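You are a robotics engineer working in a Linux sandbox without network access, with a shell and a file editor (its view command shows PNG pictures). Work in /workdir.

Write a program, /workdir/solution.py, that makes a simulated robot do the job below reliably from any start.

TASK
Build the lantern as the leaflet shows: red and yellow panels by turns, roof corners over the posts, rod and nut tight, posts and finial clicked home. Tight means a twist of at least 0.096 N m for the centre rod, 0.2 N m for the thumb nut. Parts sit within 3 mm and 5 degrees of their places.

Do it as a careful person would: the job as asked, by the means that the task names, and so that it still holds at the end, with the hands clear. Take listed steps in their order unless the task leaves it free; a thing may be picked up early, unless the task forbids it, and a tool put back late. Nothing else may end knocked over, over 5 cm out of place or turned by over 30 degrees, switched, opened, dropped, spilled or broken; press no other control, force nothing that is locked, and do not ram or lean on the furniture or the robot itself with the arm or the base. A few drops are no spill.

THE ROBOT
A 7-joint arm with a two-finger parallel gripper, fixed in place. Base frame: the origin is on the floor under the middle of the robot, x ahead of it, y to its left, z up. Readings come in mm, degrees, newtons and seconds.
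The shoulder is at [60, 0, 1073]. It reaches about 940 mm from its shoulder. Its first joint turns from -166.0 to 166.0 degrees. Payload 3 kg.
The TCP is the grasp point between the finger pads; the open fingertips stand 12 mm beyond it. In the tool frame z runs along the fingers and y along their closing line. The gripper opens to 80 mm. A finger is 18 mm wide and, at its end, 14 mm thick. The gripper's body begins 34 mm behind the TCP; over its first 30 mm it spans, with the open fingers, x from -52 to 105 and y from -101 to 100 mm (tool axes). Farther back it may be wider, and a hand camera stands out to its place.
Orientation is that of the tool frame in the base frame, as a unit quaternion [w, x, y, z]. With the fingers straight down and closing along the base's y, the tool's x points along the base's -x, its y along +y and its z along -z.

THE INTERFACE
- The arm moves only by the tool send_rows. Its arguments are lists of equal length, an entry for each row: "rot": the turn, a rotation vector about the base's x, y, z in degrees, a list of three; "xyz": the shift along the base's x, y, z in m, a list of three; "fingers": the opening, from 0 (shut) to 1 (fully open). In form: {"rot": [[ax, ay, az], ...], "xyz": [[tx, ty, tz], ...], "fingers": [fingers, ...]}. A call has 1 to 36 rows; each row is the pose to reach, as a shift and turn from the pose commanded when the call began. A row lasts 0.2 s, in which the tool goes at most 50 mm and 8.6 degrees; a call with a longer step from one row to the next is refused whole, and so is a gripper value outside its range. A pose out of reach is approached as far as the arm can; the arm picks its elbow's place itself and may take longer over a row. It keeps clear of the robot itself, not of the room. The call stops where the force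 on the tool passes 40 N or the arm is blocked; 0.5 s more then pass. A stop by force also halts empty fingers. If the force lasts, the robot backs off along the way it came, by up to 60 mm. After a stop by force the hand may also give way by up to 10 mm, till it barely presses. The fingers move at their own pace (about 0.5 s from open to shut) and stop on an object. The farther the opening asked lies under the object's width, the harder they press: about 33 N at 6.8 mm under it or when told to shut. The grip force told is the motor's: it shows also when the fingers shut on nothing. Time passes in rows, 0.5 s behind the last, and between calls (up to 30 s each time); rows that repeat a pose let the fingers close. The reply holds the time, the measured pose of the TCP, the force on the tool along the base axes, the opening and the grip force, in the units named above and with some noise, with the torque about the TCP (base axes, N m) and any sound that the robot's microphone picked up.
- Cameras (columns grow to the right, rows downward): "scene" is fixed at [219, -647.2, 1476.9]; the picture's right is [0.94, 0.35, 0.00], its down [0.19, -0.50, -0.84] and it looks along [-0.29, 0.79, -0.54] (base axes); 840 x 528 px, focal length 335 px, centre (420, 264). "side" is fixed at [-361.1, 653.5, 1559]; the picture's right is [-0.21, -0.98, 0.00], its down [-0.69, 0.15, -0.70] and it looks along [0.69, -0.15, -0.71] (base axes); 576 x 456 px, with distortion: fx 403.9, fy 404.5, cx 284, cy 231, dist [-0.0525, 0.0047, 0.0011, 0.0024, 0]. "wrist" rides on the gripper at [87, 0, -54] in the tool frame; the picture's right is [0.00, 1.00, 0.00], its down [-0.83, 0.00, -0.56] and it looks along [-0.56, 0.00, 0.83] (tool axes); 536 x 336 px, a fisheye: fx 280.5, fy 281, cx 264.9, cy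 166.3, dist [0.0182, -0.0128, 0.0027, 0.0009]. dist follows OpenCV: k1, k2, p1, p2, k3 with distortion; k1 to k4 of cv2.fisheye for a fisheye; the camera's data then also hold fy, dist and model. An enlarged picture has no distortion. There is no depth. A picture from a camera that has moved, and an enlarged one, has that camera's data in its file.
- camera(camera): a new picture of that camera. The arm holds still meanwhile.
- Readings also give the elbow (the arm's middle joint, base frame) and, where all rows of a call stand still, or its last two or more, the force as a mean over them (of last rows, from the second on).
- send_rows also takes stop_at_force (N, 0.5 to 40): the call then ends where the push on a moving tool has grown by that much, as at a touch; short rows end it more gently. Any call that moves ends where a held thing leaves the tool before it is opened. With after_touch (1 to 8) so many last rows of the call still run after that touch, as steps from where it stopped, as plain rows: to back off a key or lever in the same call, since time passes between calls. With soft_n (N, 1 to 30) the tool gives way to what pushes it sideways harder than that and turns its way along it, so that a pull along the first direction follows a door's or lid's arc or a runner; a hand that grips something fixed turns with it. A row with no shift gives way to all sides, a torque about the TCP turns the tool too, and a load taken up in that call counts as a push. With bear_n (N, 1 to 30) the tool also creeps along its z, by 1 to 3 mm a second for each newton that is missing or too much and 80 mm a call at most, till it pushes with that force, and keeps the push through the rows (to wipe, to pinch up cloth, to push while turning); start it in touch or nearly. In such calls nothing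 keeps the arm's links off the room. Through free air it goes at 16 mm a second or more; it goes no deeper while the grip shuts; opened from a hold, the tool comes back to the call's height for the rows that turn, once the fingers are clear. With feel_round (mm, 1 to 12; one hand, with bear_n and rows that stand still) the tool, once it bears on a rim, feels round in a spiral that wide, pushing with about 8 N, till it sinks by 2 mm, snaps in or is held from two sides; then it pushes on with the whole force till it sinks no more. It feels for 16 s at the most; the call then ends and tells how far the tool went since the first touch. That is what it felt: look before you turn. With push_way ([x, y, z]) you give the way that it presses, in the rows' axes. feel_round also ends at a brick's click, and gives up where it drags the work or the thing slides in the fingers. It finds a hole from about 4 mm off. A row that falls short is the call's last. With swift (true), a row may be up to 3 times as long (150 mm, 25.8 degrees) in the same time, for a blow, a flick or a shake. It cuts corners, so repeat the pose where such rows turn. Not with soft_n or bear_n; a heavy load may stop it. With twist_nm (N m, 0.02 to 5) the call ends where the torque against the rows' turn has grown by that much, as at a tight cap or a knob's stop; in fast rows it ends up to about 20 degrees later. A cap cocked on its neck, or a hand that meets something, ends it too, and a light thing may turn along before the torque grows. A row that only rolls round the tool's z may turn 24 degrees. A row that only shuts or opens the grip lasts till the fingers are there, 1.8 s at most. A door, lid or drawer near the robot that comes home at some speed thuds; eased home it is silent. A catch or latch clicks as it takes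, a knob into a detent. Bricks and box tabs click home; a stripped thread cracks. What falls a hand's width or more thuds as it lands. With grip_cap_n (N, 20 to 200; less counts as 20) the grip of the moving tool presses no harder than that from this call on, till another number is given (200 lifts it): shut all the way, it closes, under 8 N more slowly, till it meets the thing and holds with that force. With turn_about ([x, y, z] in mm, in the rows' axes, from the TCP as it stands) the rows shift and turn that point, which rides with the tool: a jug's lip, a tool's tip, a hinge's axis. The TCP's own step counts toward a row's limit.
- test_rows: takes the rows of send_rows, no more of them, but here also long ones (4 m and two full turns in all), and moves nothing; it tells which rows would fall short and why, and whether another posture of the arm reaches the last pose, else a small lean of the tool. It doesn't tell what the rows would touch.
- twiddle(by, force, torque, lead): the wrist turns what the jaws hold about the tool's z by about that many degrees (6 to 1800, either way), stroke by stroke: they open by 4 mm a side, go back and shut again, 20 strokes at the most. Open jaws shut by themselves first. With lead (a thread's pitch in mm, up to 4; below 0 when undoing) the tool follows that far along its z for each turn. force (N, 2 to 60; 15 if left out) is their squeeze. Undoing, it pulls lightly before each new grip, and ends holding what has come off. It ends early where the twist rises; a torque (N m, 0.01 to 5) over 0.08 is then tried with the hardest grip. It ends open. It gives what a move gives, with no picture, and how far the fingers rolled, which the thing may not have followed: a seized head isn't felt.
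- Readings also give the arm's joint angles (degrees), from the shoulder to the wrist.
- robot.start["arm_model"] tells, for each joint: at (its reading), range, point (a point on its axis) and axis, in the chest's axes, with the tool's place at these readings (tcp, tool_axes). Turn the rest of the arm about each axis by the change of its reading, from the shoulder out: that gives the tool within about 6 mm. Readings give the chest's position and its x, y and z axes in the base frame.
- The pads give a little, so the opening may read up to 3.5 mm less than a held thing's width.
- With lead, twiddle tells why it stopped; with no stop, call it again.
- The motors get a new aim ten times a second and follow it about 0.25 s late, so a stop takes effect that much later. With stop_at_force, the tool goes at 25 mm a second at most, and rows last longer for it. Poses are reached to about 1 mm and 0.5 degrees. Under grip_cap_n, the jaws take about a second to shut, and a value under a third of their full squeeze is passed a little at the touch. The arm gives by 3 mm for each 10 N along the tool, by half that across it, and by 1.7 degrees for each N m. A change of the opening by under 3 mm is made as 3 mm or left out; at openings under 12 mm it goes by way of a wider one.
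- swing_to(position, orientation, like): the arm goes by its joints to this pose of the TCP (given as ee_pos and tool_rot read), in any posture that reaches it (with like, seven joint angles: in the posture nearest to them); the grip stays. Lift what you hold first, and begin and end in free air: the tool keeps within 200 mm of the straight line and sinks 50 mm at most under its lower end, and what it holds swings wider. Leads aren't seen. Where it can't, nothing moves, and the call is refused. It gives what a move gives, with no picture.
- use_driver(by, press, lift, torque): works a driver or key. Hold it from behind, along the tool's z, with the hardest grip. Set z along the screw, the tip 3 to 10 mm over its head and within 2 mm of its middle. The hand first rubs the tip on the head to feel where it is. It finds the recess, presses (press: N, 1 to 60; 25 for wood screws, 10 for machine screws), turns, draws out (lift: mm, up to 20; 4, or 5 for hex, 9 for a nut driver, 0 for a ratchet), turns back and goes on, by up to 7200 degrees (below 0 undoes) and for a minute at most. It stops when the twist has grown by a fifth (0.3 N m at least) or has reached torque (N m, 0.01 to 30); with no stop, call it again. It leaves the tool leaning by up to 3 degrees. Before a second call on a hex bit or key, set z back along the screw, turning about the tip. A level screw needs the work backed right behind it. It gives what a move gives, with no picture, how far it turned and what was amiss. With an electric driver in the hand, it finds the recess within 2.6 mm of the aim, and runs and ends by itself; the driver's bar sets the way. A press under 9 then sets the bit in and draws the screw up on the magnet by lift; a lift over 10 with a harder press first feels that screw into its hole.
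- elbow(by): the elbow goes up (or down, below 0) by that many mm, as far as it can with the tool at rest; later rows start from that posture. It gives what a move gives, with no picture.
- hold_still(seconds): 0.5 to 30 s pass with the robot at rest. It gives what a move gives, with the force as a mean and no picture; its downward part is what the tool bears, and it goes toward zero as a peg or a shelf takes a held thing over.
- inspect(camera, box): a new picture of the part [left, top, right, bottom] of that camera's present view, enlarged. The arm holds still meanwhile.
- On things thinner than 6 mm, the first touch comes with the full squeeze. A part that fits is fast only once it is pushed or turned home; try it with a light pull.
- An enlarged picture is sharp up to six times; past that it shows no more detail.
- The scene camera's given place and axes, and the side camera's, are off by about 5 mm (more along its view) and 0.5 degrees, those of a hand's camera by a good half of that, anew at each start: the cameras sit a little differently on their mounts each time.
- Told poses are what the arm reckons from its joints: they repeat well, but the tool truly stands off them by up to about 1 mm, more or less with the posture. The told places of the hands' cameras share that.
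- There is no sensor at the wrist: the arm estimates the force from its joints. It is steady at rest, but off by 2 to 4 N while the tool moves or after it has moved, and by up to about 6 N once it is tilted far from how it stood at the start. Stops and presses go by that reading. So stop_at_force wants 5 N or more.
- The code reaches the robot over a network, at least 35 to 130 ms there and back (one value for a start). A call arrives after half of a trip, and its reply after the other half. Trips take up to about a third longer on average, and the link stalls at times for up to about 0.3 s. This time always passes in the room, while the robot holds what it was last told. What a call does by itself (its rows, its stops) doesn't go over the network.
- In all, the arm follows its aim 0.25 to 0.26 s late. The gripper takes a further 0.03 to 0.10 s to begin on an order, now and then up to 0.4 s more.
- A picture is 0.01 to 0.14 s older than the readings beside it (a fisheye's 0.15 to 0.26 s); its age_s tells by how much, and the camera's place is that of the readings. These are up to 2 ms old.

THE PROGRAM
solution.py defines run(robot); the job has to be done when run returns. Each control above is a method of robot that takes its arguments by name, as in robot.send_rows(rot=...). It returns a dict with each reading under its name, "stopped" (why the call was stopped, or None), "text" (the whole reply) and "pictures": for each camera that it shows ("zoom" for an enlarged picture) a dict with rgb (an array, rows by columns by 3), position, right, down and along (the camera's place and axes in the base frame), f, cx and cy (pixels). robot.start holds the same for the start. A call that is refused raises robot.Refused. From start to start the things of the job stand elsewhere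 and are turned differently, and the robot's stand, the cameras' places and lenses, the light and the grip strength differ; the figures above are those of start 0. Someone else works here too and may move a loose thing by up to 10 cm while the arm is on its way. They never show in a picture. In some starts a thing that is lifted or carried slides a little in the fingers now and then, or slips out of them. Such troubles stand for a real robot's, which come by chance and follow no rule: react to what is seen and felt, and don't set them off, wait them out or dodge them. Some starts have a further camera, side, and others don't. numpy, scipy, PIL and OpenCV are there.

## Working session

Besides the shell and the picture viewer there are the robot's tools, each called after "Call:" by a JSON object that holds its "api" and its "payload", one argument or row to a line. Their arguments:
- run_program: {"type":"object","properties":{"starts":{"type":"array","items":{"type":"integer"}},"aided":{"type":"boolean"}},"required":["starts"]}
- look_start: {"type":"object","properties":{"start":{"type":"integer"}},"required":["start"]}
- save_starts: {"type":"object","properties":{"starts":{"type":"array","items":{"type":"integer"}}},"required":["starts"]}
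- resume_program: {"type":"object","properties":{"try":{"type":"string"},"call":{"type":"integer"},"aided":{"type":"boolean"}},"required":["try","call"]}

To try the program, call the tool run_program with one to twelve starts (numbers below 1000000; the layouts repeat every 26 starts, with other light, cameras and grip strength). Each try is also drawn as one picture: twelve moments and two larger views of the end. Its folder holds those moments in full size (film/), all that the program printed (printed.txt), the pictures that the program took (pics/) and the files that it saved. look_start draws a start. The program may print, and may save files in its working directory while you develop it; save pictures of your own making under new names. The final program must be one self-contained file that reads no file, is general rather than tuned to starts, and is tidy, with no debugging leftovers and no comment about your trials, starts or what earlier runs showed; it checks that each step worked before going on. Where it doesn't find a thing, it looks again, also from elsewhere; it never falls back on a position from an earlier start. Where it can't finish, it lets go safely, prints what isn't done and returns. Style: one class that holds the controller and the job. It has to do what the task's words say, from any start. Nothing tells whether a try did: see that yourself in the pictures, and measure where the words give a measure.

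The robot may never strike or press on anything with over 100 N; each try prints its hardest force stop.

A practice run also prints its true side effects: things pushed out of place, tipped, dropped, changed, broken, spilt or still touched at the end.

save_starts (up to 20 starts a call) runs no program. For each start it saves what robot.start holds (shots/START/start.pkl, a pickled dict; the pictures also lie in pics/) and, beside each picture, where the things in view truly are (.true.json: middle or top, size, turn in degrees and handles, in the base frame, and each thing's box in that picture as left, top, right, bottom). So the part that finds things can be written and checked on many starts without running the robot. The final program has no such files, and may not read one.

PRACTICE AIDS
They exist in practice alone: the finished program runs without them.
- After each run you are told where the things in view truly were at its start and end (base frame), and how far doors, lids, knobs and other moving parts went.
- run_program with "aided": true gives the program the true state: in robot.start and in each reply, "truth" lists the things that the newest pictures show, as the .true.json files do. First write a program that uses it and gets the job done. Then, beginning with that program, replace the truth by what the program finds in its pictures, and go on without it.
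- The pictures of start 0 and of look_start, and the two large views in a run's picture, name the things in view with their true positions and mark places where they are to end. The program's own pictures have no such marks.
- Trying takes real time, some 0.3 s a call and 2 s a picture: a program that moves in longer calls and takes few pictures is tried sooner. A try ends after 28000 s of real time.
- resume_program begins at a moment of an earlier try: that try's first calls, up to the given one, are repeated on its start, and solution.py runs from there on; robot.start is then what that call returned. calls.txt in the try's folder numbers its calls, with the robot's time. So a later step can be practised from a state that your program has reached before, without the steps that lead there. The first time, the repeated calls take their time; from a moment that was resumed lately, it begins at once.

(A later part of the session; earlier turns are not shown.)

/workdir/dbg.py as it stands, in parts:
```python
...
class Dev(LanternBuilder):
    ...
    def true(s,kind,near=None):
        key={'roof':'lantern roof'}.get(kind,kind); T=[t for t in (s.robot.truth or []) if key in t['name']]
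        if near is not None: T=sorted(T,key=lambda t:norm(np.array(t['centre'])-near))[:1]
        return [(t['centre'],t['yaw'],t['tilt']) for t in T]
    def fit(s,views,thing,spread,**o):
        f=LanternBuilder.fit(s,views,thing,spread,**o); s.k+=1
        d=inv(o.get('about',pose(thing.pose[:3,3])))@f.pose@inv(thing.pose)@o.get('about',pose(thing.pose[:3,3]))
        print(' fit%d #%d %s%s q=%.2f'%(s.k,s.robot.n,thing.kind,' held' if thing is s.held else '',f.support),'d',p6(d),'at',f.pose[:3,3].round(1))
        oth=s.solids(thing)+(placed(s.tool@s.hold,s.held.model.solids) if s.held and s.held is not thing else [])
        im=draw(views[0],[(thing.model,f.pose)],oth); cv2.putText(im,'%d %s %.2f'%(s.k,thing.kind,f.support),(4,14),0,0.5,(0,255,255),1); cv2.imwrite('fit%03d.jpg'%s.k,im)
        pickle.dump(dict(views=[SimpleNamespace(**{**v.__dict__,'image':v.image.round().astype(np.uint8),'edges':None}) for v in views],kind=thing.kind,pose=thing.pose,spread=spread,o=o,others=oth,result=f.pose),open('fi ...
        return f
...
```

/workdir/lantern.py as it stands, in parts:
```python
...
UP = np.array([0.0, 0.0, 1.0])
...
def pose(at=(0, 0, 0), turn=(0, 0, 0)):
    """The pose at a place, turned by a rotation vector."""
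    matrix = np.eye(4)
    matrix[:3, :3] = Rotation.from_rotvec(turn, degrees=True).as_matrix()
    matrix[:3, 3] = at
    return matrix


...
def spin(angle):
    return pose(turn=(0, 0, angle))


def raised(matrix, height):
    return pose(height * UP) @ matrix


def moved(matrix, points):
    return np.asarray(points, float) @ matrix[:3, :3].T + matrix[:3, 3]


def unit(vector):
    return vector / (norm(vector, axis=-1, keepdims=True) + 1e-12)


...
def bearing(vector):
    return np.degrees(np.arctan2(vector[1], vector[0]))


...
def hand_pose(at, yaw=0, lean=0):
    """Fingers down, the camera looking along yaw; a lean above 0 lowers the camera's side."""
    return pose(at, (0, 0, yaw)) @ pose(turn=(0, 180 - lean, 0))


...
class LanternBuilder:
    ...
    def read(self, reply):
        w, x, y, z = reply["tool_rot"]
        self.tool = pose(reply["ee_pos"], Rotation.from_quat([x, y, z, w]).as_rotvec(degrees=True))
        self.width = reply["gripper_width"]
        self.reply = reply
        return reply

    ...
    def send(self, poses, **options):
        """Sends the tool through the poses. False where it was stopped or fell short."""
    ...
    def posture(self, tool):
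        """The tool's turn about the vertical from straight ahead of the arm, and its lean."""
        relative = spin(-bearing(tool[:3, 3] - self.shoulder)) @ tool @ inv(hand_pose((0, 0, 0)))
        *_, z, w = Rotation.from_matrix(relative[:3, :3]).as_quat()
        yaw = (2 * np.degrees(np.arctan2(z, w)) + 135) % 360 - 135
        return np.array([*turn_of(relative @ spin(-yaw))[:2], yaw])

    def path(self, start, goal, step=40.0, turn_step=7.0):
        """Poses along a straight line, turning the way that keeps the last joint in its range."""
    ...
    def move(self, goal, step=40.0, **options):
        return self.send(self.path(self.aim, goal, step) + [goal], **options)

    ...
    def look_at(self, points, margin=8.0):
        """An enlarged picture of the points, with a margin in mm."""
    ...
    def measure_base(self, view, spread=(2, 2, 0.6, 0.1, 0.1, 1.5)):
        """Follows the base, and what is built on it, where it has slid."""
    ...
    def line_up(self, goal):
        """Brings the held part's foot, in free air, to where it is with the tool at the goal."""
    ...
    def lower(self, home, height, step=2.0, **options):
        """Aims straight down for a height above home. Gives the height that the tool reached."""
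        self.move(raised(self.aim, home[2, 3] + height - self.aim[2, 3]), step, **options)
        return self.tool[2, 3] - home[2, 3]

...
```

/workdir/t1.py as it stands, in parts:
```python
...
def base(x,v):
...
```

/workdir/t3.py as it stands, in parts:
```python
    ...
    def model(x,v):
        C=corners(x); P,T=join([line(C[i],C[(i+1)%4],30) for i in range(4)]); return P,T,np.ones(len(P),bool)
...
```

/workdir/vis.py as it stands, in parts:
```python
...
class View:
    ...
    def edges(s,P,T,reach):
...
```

Call:
{"api": "resume_program", "payload": {
  "try": "033_start0",
  "call": 507
}}

```text
start 0: the program ran to its end; ended at 970 s after 89 calls; force stops 0; side effects: none; picture: runs/034_start0/film.png
truly, at the start (base frame, mm): lantern base middle [444.0, 513.0, 763.0], turned -124.0 degrees; red panel middle [595.0, 412.0, 814.0], turned -133.0 degrees; yellow panel middle [704.0, 309.0, 814.0], turned -133.0 degrees; red panel middle [632.0, 378.0, 814.0], turned -133.0 degrees; yellow panel middle [741.0, 274.0, 814.0], turned -133.0 degrees; red panel middle [668.0, 343.0, 814.0], turned -133.0 degrees; yellow panel middle [777.0, 240.0, 814.0], turned -133.0 degrees; tube lamp middle [638.0, 130.0, 785.0], turned 79.0 degrees; spoked top frame middle [539.0, 258.0, 760.0], turned -43.0 degrees; lantern roof middle [198.0, 636.0, 772.0], turned -46.0 degrees; centre rod middle [137.0, 793.0, 848.0], turned 44.0 degrees; thumb nut middle [602.0, 85.0, 754.0], turned 56.0 degrees; roof finial middle [34.0, 696.0, 759.0], turned -135.0 degrees; corner post middle [191.0, 859.0, 820.0], turned 44.0 degrees; corner post middle [226.0, 823.0, 820.0], turned 44.0 degrees; corner post middle [260.0, 787.0, 820.0], turned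 44.0 degrees
truly, at the end (base frame, mm): lantern base middle [442.0, 514.0, 763.0], turned -125.0 degrees; red panel middle [387.0, 553.0, 822.0], turned -125.0 degrees; yellow panel middle [381.0, 486.0, 822.0], turned -65.0 degrees; red panel middle [436.0, 447.0, 822.0], turned 175.0 degrees; yellow panel middle [497.0, 475.0, 822.0], turned -125.0 degrees; spoked top frame middle [442.0, 514.0, 896.0], turned -66.0 degrees; lantern roof middle [443.0, 514.0, 925.0], turned -72.0 degrees; centre rod middle [442.0, 514.0, 875.0], turned 175.0 degrees; thumb nut middle [442.0, 514.0, 955.0], turned -18.0 degrees; roof finial middle [31.0, 699.0, 759.0], turned 158.0 degrees; corner post middle [397.0, 450.0, 828.0], turned 25.0 degrees; corner post middle [365.0, 521.0, 828.0], turned 10.0 degrees; corner post middle [475.0, 443.0, 828.0], turned 25.0 degrees; corner post middle [410.0, 585.0, 828.0], turned 40.0 degrees; corner post middle [520.0, 507.0, 828.0], turned -5.0 degrees; lantern leaflet middle [570.0, 769.0, 873.0], turned -51.0 degrees
0 turned 290 sank 1.9 h 6.3 w 27.4 [-0.24, -0.21, 0.21]
1 turned 290 sank 1.3 h 5.3 w 29.2 [0.0, -0.22, 0.31]
2 turned 290 sank 1.3 h 4.3 w 27.4 [-0.35, -0.18, 0.31]
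   #535 send_rows {'bear_n': 7, 'twist_nm': 0.25}: stopped in row 4: the torque grew by the amount asked; the commanded pose is now the measured one
3 turned 56 sank 0.2 h 4.1 w 29.3 [0.03, -0.17, 0.49]
4 turned 290 sank 1.4 h 3.1 w 28.8 [-0.23, -0.48, 0.29]
5 turned 290 sank 1.0 h 2.1 w 27.4 [-0.18, -0.38, 0.36]
   #556 send_rows {'bear_n': 7, 'twist_nm': 0.25}: stopped in row 9: the torque grew by the amount asked; the commanded pose is now the measured one
6 turned 171 sank 0.9 h 1.5 w 29.2 [-0.12, -0.34, 0.26]
7 turned 290 sank 1.8 h 0.5 w 27.4 [-0.21, -0.35, 0.26]
   #570 send_rows {'bear_n': 7, 'twist_nm': 0.25}: stopped in row 9: the torque grew by the amount asked; the commanded pose is now the measured one
8 turned 153 sank 0.9 h -0.1 w 29.2 [-0.15, -0.44, 0.36]
   #577 send_rows {'bear_n': 7, 'twist_nm': 0.25}: stopped in row 4: the torque grew by the amount asked; the commanded pose is now the measured one
9 turned 59 sank 0.5 h -0.3 w 27.4 [-0.16, -0.66, 0.17]
== saved nut_down call 577 real 340 s sim 929.5 {'send_rows': 340}
   #590 twiddle {'by': 40, 'force': 20, 'torque': 0.22, 'lead': 1.25}: stopped: the twist at the wrist rose to the torque asked for
0.22 11.0 2 the twist at the wrist rose to the torque asked for
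0.3 40.0 2 None
== saved nut_checked call 596 real 448 s sim 970.1 {'send_rows': 364, 'inspect': 1, 'twiddle': 83}
```

```bash
cd /workdir
cat > solution.py <<'E'
import sys; sys.path.insert(0,'/workdir')
from dbg import *
def run(robot):
    b=Dev(robot,('034_start0','nut_checked'))
    roll=lambda a,s=22: [b.aim@spin(x) for x in np.linspace(0,a,int(abs(a)/s)+2)[1:]]
    top=moved(b.base.pose,223.2*UP); az=bearing(top-b.shoulder)
    def tr(tag):
        b.robot.camera(camera='scene'); print(tag,{k:[t[1] for t in b.true(k)] for k in ('nut','rod','base','roof')})
    def home(yaw):
        g=hand_pose(top,az+yaw); b.opening=40; b.send([b.aim]*2); b.aim=b.tool
        b.send(roll(b.posture(b.aim)[2]-yaw)); b.move(g); b.opening=0; b.send([b.aim]*2)
    home(100); tr('start'); print([t for t in b.robot.truth if 'nut' in t['name'] or 'rod' in t['name']])
    for tq in (0.24,0.3,0.4):
        r=b.read(b.robot.twiddle(by=60,force=33,torque=tq,lead=1.25)); b.aim=b.tool; tr('%s rolled %s strokes %s %s'%(tq,r['fingers rolled'],r['strokes'],r['stopped'])); home(100)
    for tw in (0.3,0.4,0.5,0.6):
        b.send([b.aim]*4,bear_n=12); b.send(roll(40,2.1),bear_n=12,twist_nm=tw); tr('twist %s turned %.1f T %s'%(tw,100-b.posture(b.tool)[2],b.reply['torque'])); home(100)
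E
```

```text
(no output)
```

Call:
{"api": "resume_program", "payload": {
  "try": "034_start0",
  "call": 596,
  "aided": true
}}

```text
start 0: the program ran to its end; ended at 1063 s after 51 calls; force stops 0; side effects: nl nut is still touched; picture: runs/035_start0/film.png
truly, at the start (base frame, mm): lantern base middle [444.0, 513.0, 763.0], turned -124.0 degrees; red panel middle [595.0, 412.0, 814.0], turned -133.0 degrees; yellow panel middle [704.0, 309.0, 814.0], turned -133.0 degrees; red panel middle [632.0, 378.0, 814.0], turned -133.0 degrees; yellow panel middle [741.0, 274.0, 814.0], turned -133.0 degrees; red panel middle [668.0, 343.0, 814.0], turned -133.0 degrees; yellow panel middle [777.0, 240.0, 814.0], turned -133.0 degrees; tube lamp middle [638.0, 130.0, 785.0], turned 79.0 degrees; spoked top frame middle [539.0, 258.0, 760.0], turned -43.0 degrees; lantern roof middle [198.0, 636.0, 772.0], turned -46.0 degrees; centre rod middle [137.0, 793.0, 848.0], turned 44.0 degrees; thumb nut middle [602.0, 85.0, 754.0], turned 56.0 degrees; roof finial middle [34.0, 696.0, 759.0], turned -135.0 degrees; corner post middle [191.0, 859.0, 820.0], turned 44.0 degrees; corner post middle [226.0, 823.0, 820.0], turned 44.0 degrees; corner post middle [260.0, 787.0, 820.0], turned 44.0 degrees
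truly, at the end (base frame, mm): lantern base middle [442.0, 514.0, 763.0], turned -125.0 degrees; red panel middle [387.0, 553.0, 822.0], turned -125.0 degrees; yellow panel middle [381.0, 486.0, 822.0], turned -65.0 degrees; red panel middle [436.0, 447.0, 822.0], turned 175.0 degrees; yellow panel middle [497.0, 475.0, 822.0], turned -125.0 degrees; spoked top frame middle [442.0, 514.0, 896.0], turned -66.0 degrees; lantern roof middle [443.0, 514.0, 925.0], turned -72.0 degrees; centre rod middle [442.0, 515.0, 875.0], turned 175.0 degrees; thumb nut middle [442.0, 515.0, 955.0], turned -32.0 degrees; roof finial middle [31.0, 699.0, 759.0], turned 158.0 degrees; corner post middle [397.0, 451.0, 828.0], turned 25.0 degrees; corner post middle [365.0, 522.0, 828.0], turned 10.0 degrees; corner post middle [475.0, 443.0, 828.0], turned 25.0 degrees; corner post middle [410.0, 585.0, 828.0], turned 40.0 degrees; corner post middle [520.0, 507.0, 828.0], turned -5.0 degrees; lantern leaflet middle [570.0, 769.0, 873.0], turned -51.0 degrees
start {'nut': [-18.0], 'rod': [175.0], 'base': [-125.0], 'roof': [-72.0]}
[{'name': 'centre rod', 'centre': [442.0, 514.0, 875.0], 'size': [17.0, 17.0, 200.0], 'yaw': 175.0, 'tilt': 0, 'foot_top_z': [774.0, 975.0]}, {'name': 'thumb nut', 'centre': [442.0, 514.0, 955.0], 'size': [30.0, 30.0, 13.0], 'yaw': -18.0, 'tilt': 0, 'foot_top_z': [949.0, 962.0]}]
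   #602 twiddle {'by': 60, 'force': 33, 'torque': 0.24, 'lead': 1.25}: stopped: the twist at the wrist rose to the torque asked for
0.24 rolled 12.0 strokes 2 the twist at the wrist rose to the torque asked for {'nut': [-21.0], 'rod': [175.0], 'base': [-125.0], 'roof': [-72.0]}
   #608 twiddle {'by': 60, 'force': 33, 'torque': 0.3, 'lead': 1.25}: stopped: the twist at the wrist rose to the torque asked for
0.3 rolled 12.0 strokes 2 the twist at the wrist rose to the torque asked for {'nut': [-23.0], 'rod': [175.0], 'base': [-125.0], 'roof': [-72.0]}
   #614 twiddle {'by': 60, 'force': 33, 'torque': 0.4, 'lead': 1.25}: stopped: the twist at the wrist rose to the torque asked for
0.4 rolled 21.0 strokes 2 the twist at the wrist rose to the torque asked for {'nut': [-29.0], 'rod': [175.0], 'base': [-125.0], 'roof': [-72.0]}
   #621 send_rows {'bear_n': 12, 'twist_nm': 0.3}: stopped in row 15: the torque grew by the amount asked; the commanded pose is now the measured one
twist 0.3 turned 25.2 T [-0.24, -0.31, 0.09] {'nut': [-29.0], 'rod': [175.0], 'base': [-125.0], 'roof': [-72.0]}
   #628 send_rows {'bear_n': 12, 'twist_nm': 0.4}: stopped in row 14: the torque grew by the amount asked; the commanded pose is now the measured one
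twist 0.4 turned 24.9 T [0.06, -0.01, 0.13] {'nut': [-29.0], 'rod': [175.0], 'base': [-125.0], 'roof': [-72.0]}
   #635 send_rows {'bear_n': 12, 'twist_nm': 0.5}: stopped in row 15: the torque grew by the amount asked; the commanded pose is now the measured one
twist 0.5 turned 25.4 T [-0.37, -0.33, 0.06] {'nut': [-30.0], 'rod': [175.0], 'base': [-125.0], 'roof': [-72.0]}
   #642 send_rows {'bear_n': 12, 'twist_nm': 0.6}: stopped in row 15: the torque grew by the amount asked; the commanded pose is now the measured one
twist 0.6 turned 28.0 T [0.11, -0.32, 0.14] {'nut': [-32.0], 'rod': [175.0], 'base': [-125.0], 'roof': [-72.0]}
```

```bash
cd /workdir
cat > solution.py <<'E'
import sys; sys.path.insert(0,'/workdir')
from dbg import *
def run(robot):
    b=Dev(robot,('029_start0','panel_over')); home=b.home
    across=unit(home[:3,1]*(1,1,0)); along=np.cross(UP,across)
    def tip(tag): print('     ',tag,'tip',(((b.tool-home)@b.hold)[:3,3]@np.array([along,across,UP]).T).round(1),'F',b.reply['ft_force'])
    for x,y in ((1.8,0),(0,1.3),(-1.5,-1.2),(2.5,1.5)):
        g=pose(x*along+y*across)@home
        b.aim=b.tool; b.move(raised(g,19)); b.aim=b.tool; b.line_up(raised(g,17)); b.lower(g,12); tip('touch %s %s'%(x,y))
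        if b.tool[2,3]-home[2,3]>12.8:
            t=b.reply['t']; b.send([b.aim]*2,bear_n=8,feel_round=4,push_way=[0,0,-1]); tip('felt %.0f s'%(b.reply['t']-t))
        b.move(raised(b.aim,home[2,3]+32-b.aim[2,3]),10)
        v=b.look_at(np.vstack([moved(b.base.pose,b.base.model.edges[:,:3]),moved(b.tool@b.hold,b.held.model.skin)]),0); b.measure_base(v)
        f=b.fit([v],SimpleNamespace(kind='p',model=b.held.model,pose=v.tool@b.hold),(1,.3,1,.3,1.5,.3),about=v.tool)
        home=b.base.pose@b.seat@spin(b.put)@inv(b.hold)
E
```

```text
(no output)
```

Call:
{"api": "resume_program", "payload": {
  "try": "029_start0",
  "call": 272
}}

```text
start 0: the program ran to its end; ended at 544 s after 34 calls; force stops 0; side effects: nl pane0 is still touched; picture: runs/036_start0/film.png
truly, at the start (base frame, mm): lantern base middle [444.0, 513.0, 763.0], turned -124.0 degrees; red panel middle [595.0, 412.0, 814.0], turned -133.0 degrees; yellow panel middle [704.0, 309.0, 814.0], turned -133.0 degrees; red panel middle [632.0, 378.0, 814.0], turned -133.0 degrees; yellow panel middle [741.0, 274.0, 814.0], turned -133.0 degrees; red panel middle [668.0, 343.0, 814.0], turned -133.0 degrees; yellow panel middle [777.0, 240.0, 814.0], turned -133.0 degrees; tube lamp middle [638.0, 130.0, 785.0], turned 79.0 degrees; spoked top frame middle [539.0, 258.0, 760.0], turned -43.0 degrees; lantern roof middle [198.0, 636.0, 772.0], turned -46.0 degrees; centre rod middle [137.0, 793.0, 848.0], turned 44.0 degrees; thumb nut middle [602.0, 85.0, 754.0], turned 56.0 degrees; roof finial middle [34.0, 696.0, 759.0], turned -135.0 degrees; corner post middle [191.0, 859.0, 820.0], turned 44.0 degrees; corner post middle [226.0, 823.0, 820.0], turned 44.0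 degrees; corner post middle [260.0, 787.0, 820.0], turned 44.0 degrees
truly, at the end (base frame, mm): lantern base middle [442.0, 514.0, 763.0], turned -125.0 degrees; red panel middle [502.0, 540.0, 860.0], turned -65.0 degrees; yellow panel middle [704.0, 309.0, 814.0], turned -133.0 degrees; red panel middle [632.0, 378.0, 814.0], turned -133.0 degrees; yellow panel middle [741.0, 274.0, 814.0], turned -133.0 degrees; red panel middle [668.0, 343.0, 814.0], turned -133.0 degrees; yellow panel middle [777.0, 240.0, 814.0], turned -133.0 degrees; tube lamp middle [442.0, 513.0, 811.0], turned 149.0 degrees; spoked top frame middle [539.0, 258.0, 760.0], turned -43.0 degrees; lantern roof middle [198.0, 636.0, 772.0], turned -46.0 degrees; centre rod middle [442.0, 514.0, 874.0], turned -179.0 degrees; thumb nut middle [602.0, 85.0, 754.0], turned 56.0 degrees; roof finial middle [31.0, 699.0, 759.0], turned 158.0 degrees; corner post middle [397.0, 450.0, 828.0], turned 25.0 degrees; corner post middle [364.0, 521.0, 828.0], turned 11.0 degrees; corner post middle [475.0, 443.0, 828.0], turned 25.0 degrees
      touch 1.8 0 tip [ 1.7 -0.6 13.9] F [-3.3, 0.7, 2.4]
   #278 send_rows {'bear_n': 8, 'feel_round': 4, 'push_way': [0, 0, -1]}: the tool went since the first touch: [-2.1, 1.5, -18.1] / stopped in row 2: it sank and bears again, or is held from two sides; the commanded pose is now the measured one
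      felt 8 s tip [-3.1 -1.6 -4. ] F [-2.1, -1.5, 0.7]
 fit37 #280 base q=0.95 d [0.1 0.1 0.1 | 0.0 0.0 0.0] at [441.4 513.3 740.1]
 fit38 #280 p q=0.91 d [-0.2 0.1 -0.2 | -0.0 0.7 -0.0] at [503.4 543.6 792.2]
      touch 0 1.3 tip [-0.8  1.2 14. ] F [-1.6, -3.1, 3.3]
   #288 send_rows {'bear_n': 8, 'feel_round': 4, 'push_way': [0, 0, -1]}: the tool went since the first touch: [0.4, -4.6, -2.4]
      felt 17 s tip [ 2.7  1.7 11.8] F [-0.3, 5.3, 8.1]
 fit39 #290 base q=0.96 d [0.2 -0.0 0.1 | 0.0 0.0 0.0] at [441.7 513.2 740.2]
 fit40 #290 p q=0.93 d [-0.4 0.1 -0.9 | 0.1 -0.6 -0.1] at [498.7 536.3 787.5]
      touch -1.5 -1.2 tip [-2.5 -1.4 11.8] F [-1.4, -0.8, -1.5]
 fit41 #297 base q=0.99 d [-0.1 0.1 0.0 | 0.0 0.0 0.0] at [441.6 513.3 740.2]
 fit42 #297 p q=0.90 d [-0.2 0.1 -0.6 | -0.0 -0.7 -0.1] at [502.  545.8 792.6]
      touch 2.5 1.5 tip [ 2.1  1.9 12.3] F [-3.4, -0.6, 1.7]
 fit43 #306 base q=0.99 d [0.3 -0.0 -0.1 | 0.0 -0.0 0.0] at [441.9 513.3 740.1]
 fit44 #306 p q=0.92 d [-0.3 0.2 -0.8 | -0.1 -0.8 -0.1] at [501.3 541.  793.4]
```

```bash
cd /workdir && ls && cat build.sh && wc -l src/*.py
```

```text
__pycache__
build.sh
cs.py
dbg.py
dev.py
lantern.py
lay.py
mont.py
pf.py
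pics
runs
shots
show.py
solution.py
src
start0
t1.py
t2.py
t3.py
t4.py
t5.py
t6.py
t7.py
t8.py
t9.py
v
vis.py
cd /workdir && cat src/a_geo.py src/b_shapes.py src/b2_handling.py src/c_sight.py src/d_class.py src/e_job.py src/f_steps.py > lantern.py && python3 -m pyflakes lantern.py 2>/dev/null; python3 -c "import lantern"
  139 src/a_geo.py
   24 src/b2_handling.py
  148 src/b_shapes.py
  201 src/c_sight.py
  302 src/d_class.py
   69 src/e_job.py
   43 src/f_steps.py
  926 total
```

```bash
cd /workdir && cat src/a_geo.py src/b_shapes.py src/b2_handling.py
```

```text
"""Builds the six-sided lantern of the leaflet.

The wrist camera finds every part by its colour and measures it by fitting its outline.
Each part is then picked, measured again in the fingers, fitted, and checked in its place.
Lengths are in mm and angles in degrees; a pose is a 4 x 4 matrix.
"""
from types import SimpleNamespace

import cv2
import numpy as np
from numpy.linalg import inv, norm
from scipy.spatial.transform import Rotation

UP = np.array([0.0, 0.0, 1.0])


# ---------------------------------------------------------------- poses

def pose(at=(0, 0, 0), turn=(0, 0, 0)):
    """The pose at a place, turned by a rotation vector."""
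    matrix = np.eye(4)
    matrix[:3, :3] = Rotation.from_rotvec(turn, degrees=True).as_matrix()
    matrix[:3, 3] = at
    return matrix


def turn_of(matrix):
    return Rotation.from_matrix(matrix[:3, :3]).as_rotvec(degrees=True)


def spin(angle):
    return pose(turn=(0, 0, angle))


def raised(matrix, height):
    return pose(height * UP) @ matrix


def moved(matrix, points):
    return np.asarray(points, float) @ matrix[:3, :3].T + matrix[:3, 3]


def unit(vector):
    return vector / (norm(vector, axis=-1, keepdims=True) + 1e-12)


def heading(angle):
    angle = np.radians(angle)
    return np.stack([np.cos(angle), np.sin(angle), np.zeros_like(angle)], -1)


def bearing(vector):
    return np.degrees(np.arctan2(vector[1], vector[0]))


def tilt_of(matrix):
    return np.degrees(np.arccos(np.clip(matrix[2, 2], -1, 1)))


def apart(one, other):
    """The level distance between two poses."""
    return norm(one[:2, 3] - other[:2, 3])


def hand_pose(at, yaw=0, lean=0):
    """Fingers down, the camera looking along yaw; a lean above 0 lowers the camera's side."""
    return pose(at, (0, 0, yaw)) @ pose(turn=(0, 180 - lean, 0))


def ramp(value, low, high):
    return np.clip((value - low) / (high - low), 0, 1)


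# ---------------------------------------------------------------- solids

def block(middle, size, turn=(0, 0, 0)):
    return pose(middle, turn), np.array(size) / 2, False


def drum(radius, low, high, at=(0, 0, 0)):
    return pose(at + UP * (low + high) / 2), np.array([radius, radius, (high - low) / 2]), True


def prism(radius, low, high):
    """A six-sided prism with a corner on x."""
    size = (radius, radius * 3 ** 0.5, high - low)
    return [block(UP * (low + high) / 2, size, (0, 0, angle)) for angle in (0, 60, 120)]


def placed(matrix, solids):
    return [(matrix @ frame, half, is_round) for frame, half, is_round in solids]


def distances(points, solids):
    """How far each point lies outside the solids (below 0 inside)."""
    nearest = np.full(len(points), np.inf)
    for frame, half, is_round in solids:
        local = np.abs((points - frame[:3, 3]) @ frame[:3, :3])
        if is_round:
            over = np.stack([np.hypot(local[:, 0], local[:, 1]), local[:, 2]], 1) - half[1:]
        else:
            over = local - half
        gap = norm(np.maximum(over, 0), axis=1) + np.minimum(over.max(1), 0)
        nearest = np.minimum(nearest, gap)
    return nearest


def skin(solids, pitch):
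    """Points spread over the faces of the solids."""
    points = []
    for frame, half, is_round in solids:
        steps = [np.linspace(-1, 1, int(2 * h / pitch) + 2) for h in half]
        grid = np.stack(np.meshgrid(*steps), -1).reshape(-1, 3)
        grid = grid[np.abs(grid).max(1) == 1]
        if is_round:
            grid[:, :2] /= np.maximum(norm(grid[:, :2], axis=1, keepdims=True), 1)
        points.append(moved(frame, grid * half))
    return np.vstack(points)


def hidden(eye, points, solids):
    """Which points lie behind the solids, seen from the eye."""
    covered = np.zeros(len(points), bool)
    for frame, half, is_round in solids:
        half = half - 0.3
        start = (points - frame[:3, 3]) @ frame[:3, :3]
        way = (eye - points) @ frame[:3, :3] + 1e-9
        ends = (-half - start) / way, (half - start) / way
        enter, leave = np.minimum(*ends).max(1), np.maximum(*ends).min(1)
        if is_round:
            speed = (way[:, :2] ** 2).sum(1)
            middle = -(start * way)[:, :2].sum(1) / speed
            miss = ((start + middle[:, None] * way)[:, :2] ** 2).sum(1)
            chord = np.sqrt(np.maximum(half[0] ** 2 - miss, 0) / speed)
            enter, leave = np.maximum(enter, middle - chord), np.minimum(leave, middle + chord)
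        covered |= np.maximum(enter, 0) < np.minimum(leave, 1)
    return covered


# ---------------------------------------------------------------- the hand and the parts

BASE_HEIGHT = 34.0
TRAY_HEIGHT = 8.0
SOCKET_CIRCLE = 78.0
GROOVE_CIRCLE = 67.55
CORNERS = range(0, 360, 60)
ROW = np.array([(0, y, 0) for y in range(-125, 126, 50)], float)

PALM = [block((0, 0, -49), (38, 202, 26)), block((0, 0, -88), (48, 202, 54)),
        block((-41, 0, -66), (24, 40, 36)), block((92, 0, -69), (26, 28, 24), (0, -34, 0)),
        block((55, 0, -85), (62, 12, 10), (0, -24, 0))]
ARM_SKIN = np.vstack([skin(PALM, 6), skin([block((0, 0, -135), (76, 190, 40)), drum(50, -270, -115)], 14)])


def fingers(opening):
    return [solid for side in (-1, 1) for solid in (
        block((0, side * (opening / 2 + 7.3), 1), (18, 14.6, 21)),
        block((0, side * (opening / 2 + 13), -23), (21, 26, 28)))]


def hand_skin(opening):
    return np.vstack([ARM_SKIN, skin(fingers(opening), 5)])


def line(start, end, pitch=4.0):
    """Points along an edge, each with the edge's direction."""
    start, end = np.array(start, float), np.array(end, float)
    count = max(2, int(norm(end - start) / pitch))
    share = (np.arange(count)[:, None] + 0.5) / count
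    return np.hstack([start + share * (end - start), np.tile(unit(end - start), (count, 1))])


def ring(radius, height, at=(0, 0, 0), angles=np.arange(7.5, 360, 15)):
    return np.hstack([at + radius * heading(angles) + height * UP, heading(angles + 90)])


def loop(corners, pitch=4.0):
    return np.vstack([line(a, b, pitch) for a, b in zip(corners, np.roll(corners, -1, 0))])


def shifted_edges(matrix, edges):
    return np.hstack([moved(matrix, edges[:, :3]), edges[:, 3:] @ matrix[:3, :3].T])


def sixfold(edges):
    return np.vstack([shifted_edges(spin(angle), np.vstack(edges)) for angle in CORNERS])


def shape(colour, spins, solids=(), edges=(), profile=(), rims=(), rack=()):
    """A part's model, its foot at the origin. It looks the same when turned about z by any of
    the spins. A turned part gives its profile as (radius, height) and the indices of crisp rims."""
    spans = [(r0, h0, r1, h1, np.zeros(3)) for (r0, h0), (r1, h1) in zip(profile, profile[1:]) if h1 - h0 >= 1]
    solids = [*solids, *(drum(min(r0, r1), h0, h1) for r0, h0, r1, h1, _ in spans)]
    points = skin(solids, 7)
    low, high = points.min(0), points.max(0)
    border = np.array([22, 22, 0])
    cloud = np.random.default_rng(0).uniform(low - border, high + border, (20000, 3))
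    cloud = cloud[distances(cloud, rack) > 0]
    beside = distances(cloud * (1, 1, 0), solids)
    return SimpleNamespace(
        colour=colour, spins=spins, solids=solids, spans=spans, skin=points, rack=rack,
        edges=np.vstack([*edges, *(ring(*profile[k]) for k in rims)]),
        inside=cloud[distances(cloud, solids) < -1][:96], around=cloud[(beside > 8) & (beside < 22)][:96],
        middle=(low + high) / 2, radius=norm(points - (low + high) / 2, axis=1).max())


def combined(parts, colour="", spins=(0,), rack=()):
    """One model of several upright parts, each given as its model and its pose."""
    whole = shape(colour, spins, [solid for model, where in parts for solid in placed(where, model.solids)],
                  [shifted_edges(where, model.edges) for model, where in parts], rack=rack)
    whole.spans = [(*span[:4], where[:3, 3]) for model, where in parts for span in model.spans]
    return whole


def base_shape():
    groove = [(GROOVE_CIRCLE + x, y, BASE_HEIGHT) for x, y in ((-2.3, -28.5), (2.3, -28.5), (2.3, 28.5), (-2.3, 28.5))]
    side = line(98 * heading(0) + BASE_HEIGHT * UP, 98 * heading(60) + BASE_HEIGHT * UP, 8)
    socket = ring(7.75, BASE_HEIGHT, (SOCKET_CIRCLE, 0, 0))
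    return shape("wood", CORNERS, prism(98, 0, BASE_HEIGHT), [sixfold([side, socket, loop(moved(spin(30), groove), 6)])])


def frame_shape():
    solids = [block(5 * UP, (156, 10.5, 10), (0, 0, a)) for a in CORNERS[:3]] + [drum(14, 0, 10)]
    for a in CORNERS:
        solids += [block(GROOVE_CIRCLE * heading(a + 30) + 5 * UP, (14, 78, 10), (0, 0, a + 30)),
                   drum(12, 0, 10, SOCKET_CIRCLE * heading(a))]
    corner = (SOCKET_CIRCLE, 0, 0)
    edges = [ring(5.8, 10, corner), ring(12, 10, corner, np.linspace(-70, 70, 8))]
    for side in (-1, 1):
        bar = moved(spin(30), [(GROOVE_CIRCLE + 7 * side, y, 10) for y in (-25, 25)])
        edges += [line(*bar, 5), line((18, 5.25 * side, 10), (60, 5.25 * side, 10), 5)]
    return shape("wood", CORNERS, solids, [sixfold(edges), ring(5.5, 10)])


def roof_shape():
    solids = prism(104, 0, 7) + prism(75, 7, 13) + prism(50, 13, 21) + prism(30, 21, 30)
    eave = line(104 * heading(0) + 7 * UP, 104 * heading(60) + 7 * UP, 5)
    return shape("red", CORNERS, solids, [sixfold([eave]), ring(4.5, 48)], [(16, 34), (16, 48)], [1])


def panel_shape(colour):
    edges = [loop([(x, y, z) for x, z in ((-28, 0), (28, 0), (28, 132), (-28, 132))]) for y in (-2, 2)]
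    edges += [line((x, -2, z), (x, 2, z)) for x in (-28, 28) for z in (0, 132)]
    return shape(colour, (0, 180), [block(66 * UP, (56, 4, 132))], edges)


def leaflet_shape():
    corners = [(0, -210, 0), (300, -210, 0), (300, 210, 0), (0, 210, 0)]
    return shape("pale", (0,), [block((150, 0, -2), (300, 420, 4))], [loop(corners, 10)])


ROUND = range(0, 360, 15)
SHAPES = {
    "base": base_shape(),
    "rod": shape("brass", ROUND, edges=[ring(8.5, 0), ring(8.1, 10), ring(3.9, 177.5)], rims=[2, 5],
                 profile=[(8, 0), (8, 106.5), (5.2, 112.5), (3.8, 112.5), (3.9, 198), (3, 200)], rack=[block(14 * UP, (44, 44, 28))]),
    "lamp": shape("pale", ROUND, edges=[ring(9.4, 74.5)], profile=[(19, 0), (19, 18), (18, 18), (18, 74.5)], rims=[0, 1, 3]),
    "post": shape("red", ROUND, profile=[(7.5, 0), (7.5, 134), (4, 134), (4, 141.5), (2, 144)], rims=[0, 1, 3]),
    "red panel": panel_shape("red"),
    "yellow panel": panel_shape("yellow"),
    "frame": frame_shape(),
    "roof": roof_shape(),
    "nut": shape("brass", ROUND, edges=[ring(4.3, 13)], profile=[(14.7, 0), (14.7, 12.5)], rims=[0, 1]),
    "finial": shape("red", ROUND, edges=[ring(4.2, 0)], rims=[0, 1, 6],
                    profile=[(9, 0), (9, 10), (6, 13), (10, 17), (11.5, 22), (9.8, 26.5), (3.5, 33)]),
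    "leaflet": leaflet_shape(),
}
SHAPES["post row"] = combined([(SHAPES["post"], pose(place)) for place in ROW], "red", (0, 180),
                              [block(10.5 * UP, (40, 290, 21))])
SHAPES["panel row"] = combined([(SHAPES["red panel"], pose(place)) for place in ROW], "red or yellow", (0, 180),
                               [block(10 * UP, (76, 290, 20))])


def outline(model, eye):
    """The model's edges and, where it is turned, its contour from an eye in the model's axes. Each has
    an anchor that it moves with: a contour's lies on the axis, as a width is a poor measure of distance."""
    edges, anchors = [model.edges], [model.edges[:, :3]]
    for r0, h0, r1, h1, foot in model.spans:
        toward = (eye - foot) * (1, 1, 0)
        cosine = (r0 + (r1 - r0) * (eye[2] - foot[2] - h0) / (h1 - h0)) / (norm(toward) + 1e-9)
        for side in (-1, 1) if abs(cosine) < 1 else ():
            out = unit(cosine * toward + side * np.sqrt(1 - cosine ** 2) * np.cross(UP, toward))
            edges.append(line(foot + r0 * out + h0 * UP, foot + r1 * out + h1 * UP, np.clip((h1 - h0) / 10, 0.7, 3)))
            anchors.append(foot * (1, 1, 0) + edges[-1][:, :3] * UP)
    return np.hstack([np.vstack(edges), np.vstack(anchors)])


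def handling(width, spare, lift, hover, wobble, grasps):
    """width: between the fingers; spare: the opening beyond it; lift: to get it free; hover: above its
    seat when it is measured; wobble: its tilt as laid out; grasps: (cost, the tool's pose on the part)."""
    return SimpleNamespace(width=width, spare=spare, lift=lift, hover=hover, wobble=wobble, grasps=grasps)


def axial_grasps(height, leans, cost=0.1):
    return [(cost * abs(lean), hand_pose(height * UP, 0, lean)) for lean in leans]


PANEL_GRASPS = [(0.1 * abs(lean), hand_pose((-np.sign(lean) * 13, 0, 124), 0, lean)) for lean in (-32, -24, 24, 32)]
HANDLING = {
    "rod": handling(8, 16, 36, 30, 0.7, axial_grasps(180, (0, 6, 12), 0.5)),
    "lamp": handling(36, 18, 30, 212, 0, [(abs(lean) * 0.1, hand_pose(65 * UP, 0, lean) @ pose(-3 * UP)) for lean in (55, -64)]),
    "post": handling(15, 12, 30, 35, 0.7, axial_grasps(122, (0, 10, 20, 30, 38, -10, -20, -30))),
    "red panel": handling(4, 14, 30, 30, 0.7, PANEL_GRASPS),
    "yellow panel": handling(4, 14, 30, 30, 0.7, PANEL_GRASPS),
    "frame": handling(10.5, 9, 30, 96, 0.1, [(0, hand_pose((40, 0, 12)))]),
    "roof": handling(32, 16, 30, 86, 0.1, [(0, hand_pose(46 * UP, yaw)) for yaw in (0, 30)]),
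    "nut": handling(29, 14, 30, 37, 0.1, axial_grasps(14.5, (0,))),
}


NEAR_TRIES = [(0, 0), (1, 0), (-1, 0), (0, 0.8), (0, -0.8), (2, 0), (-2, 0), (1, 0.8), (-1, -0.8), (-1, 0.8), (1, -0.8)]
```

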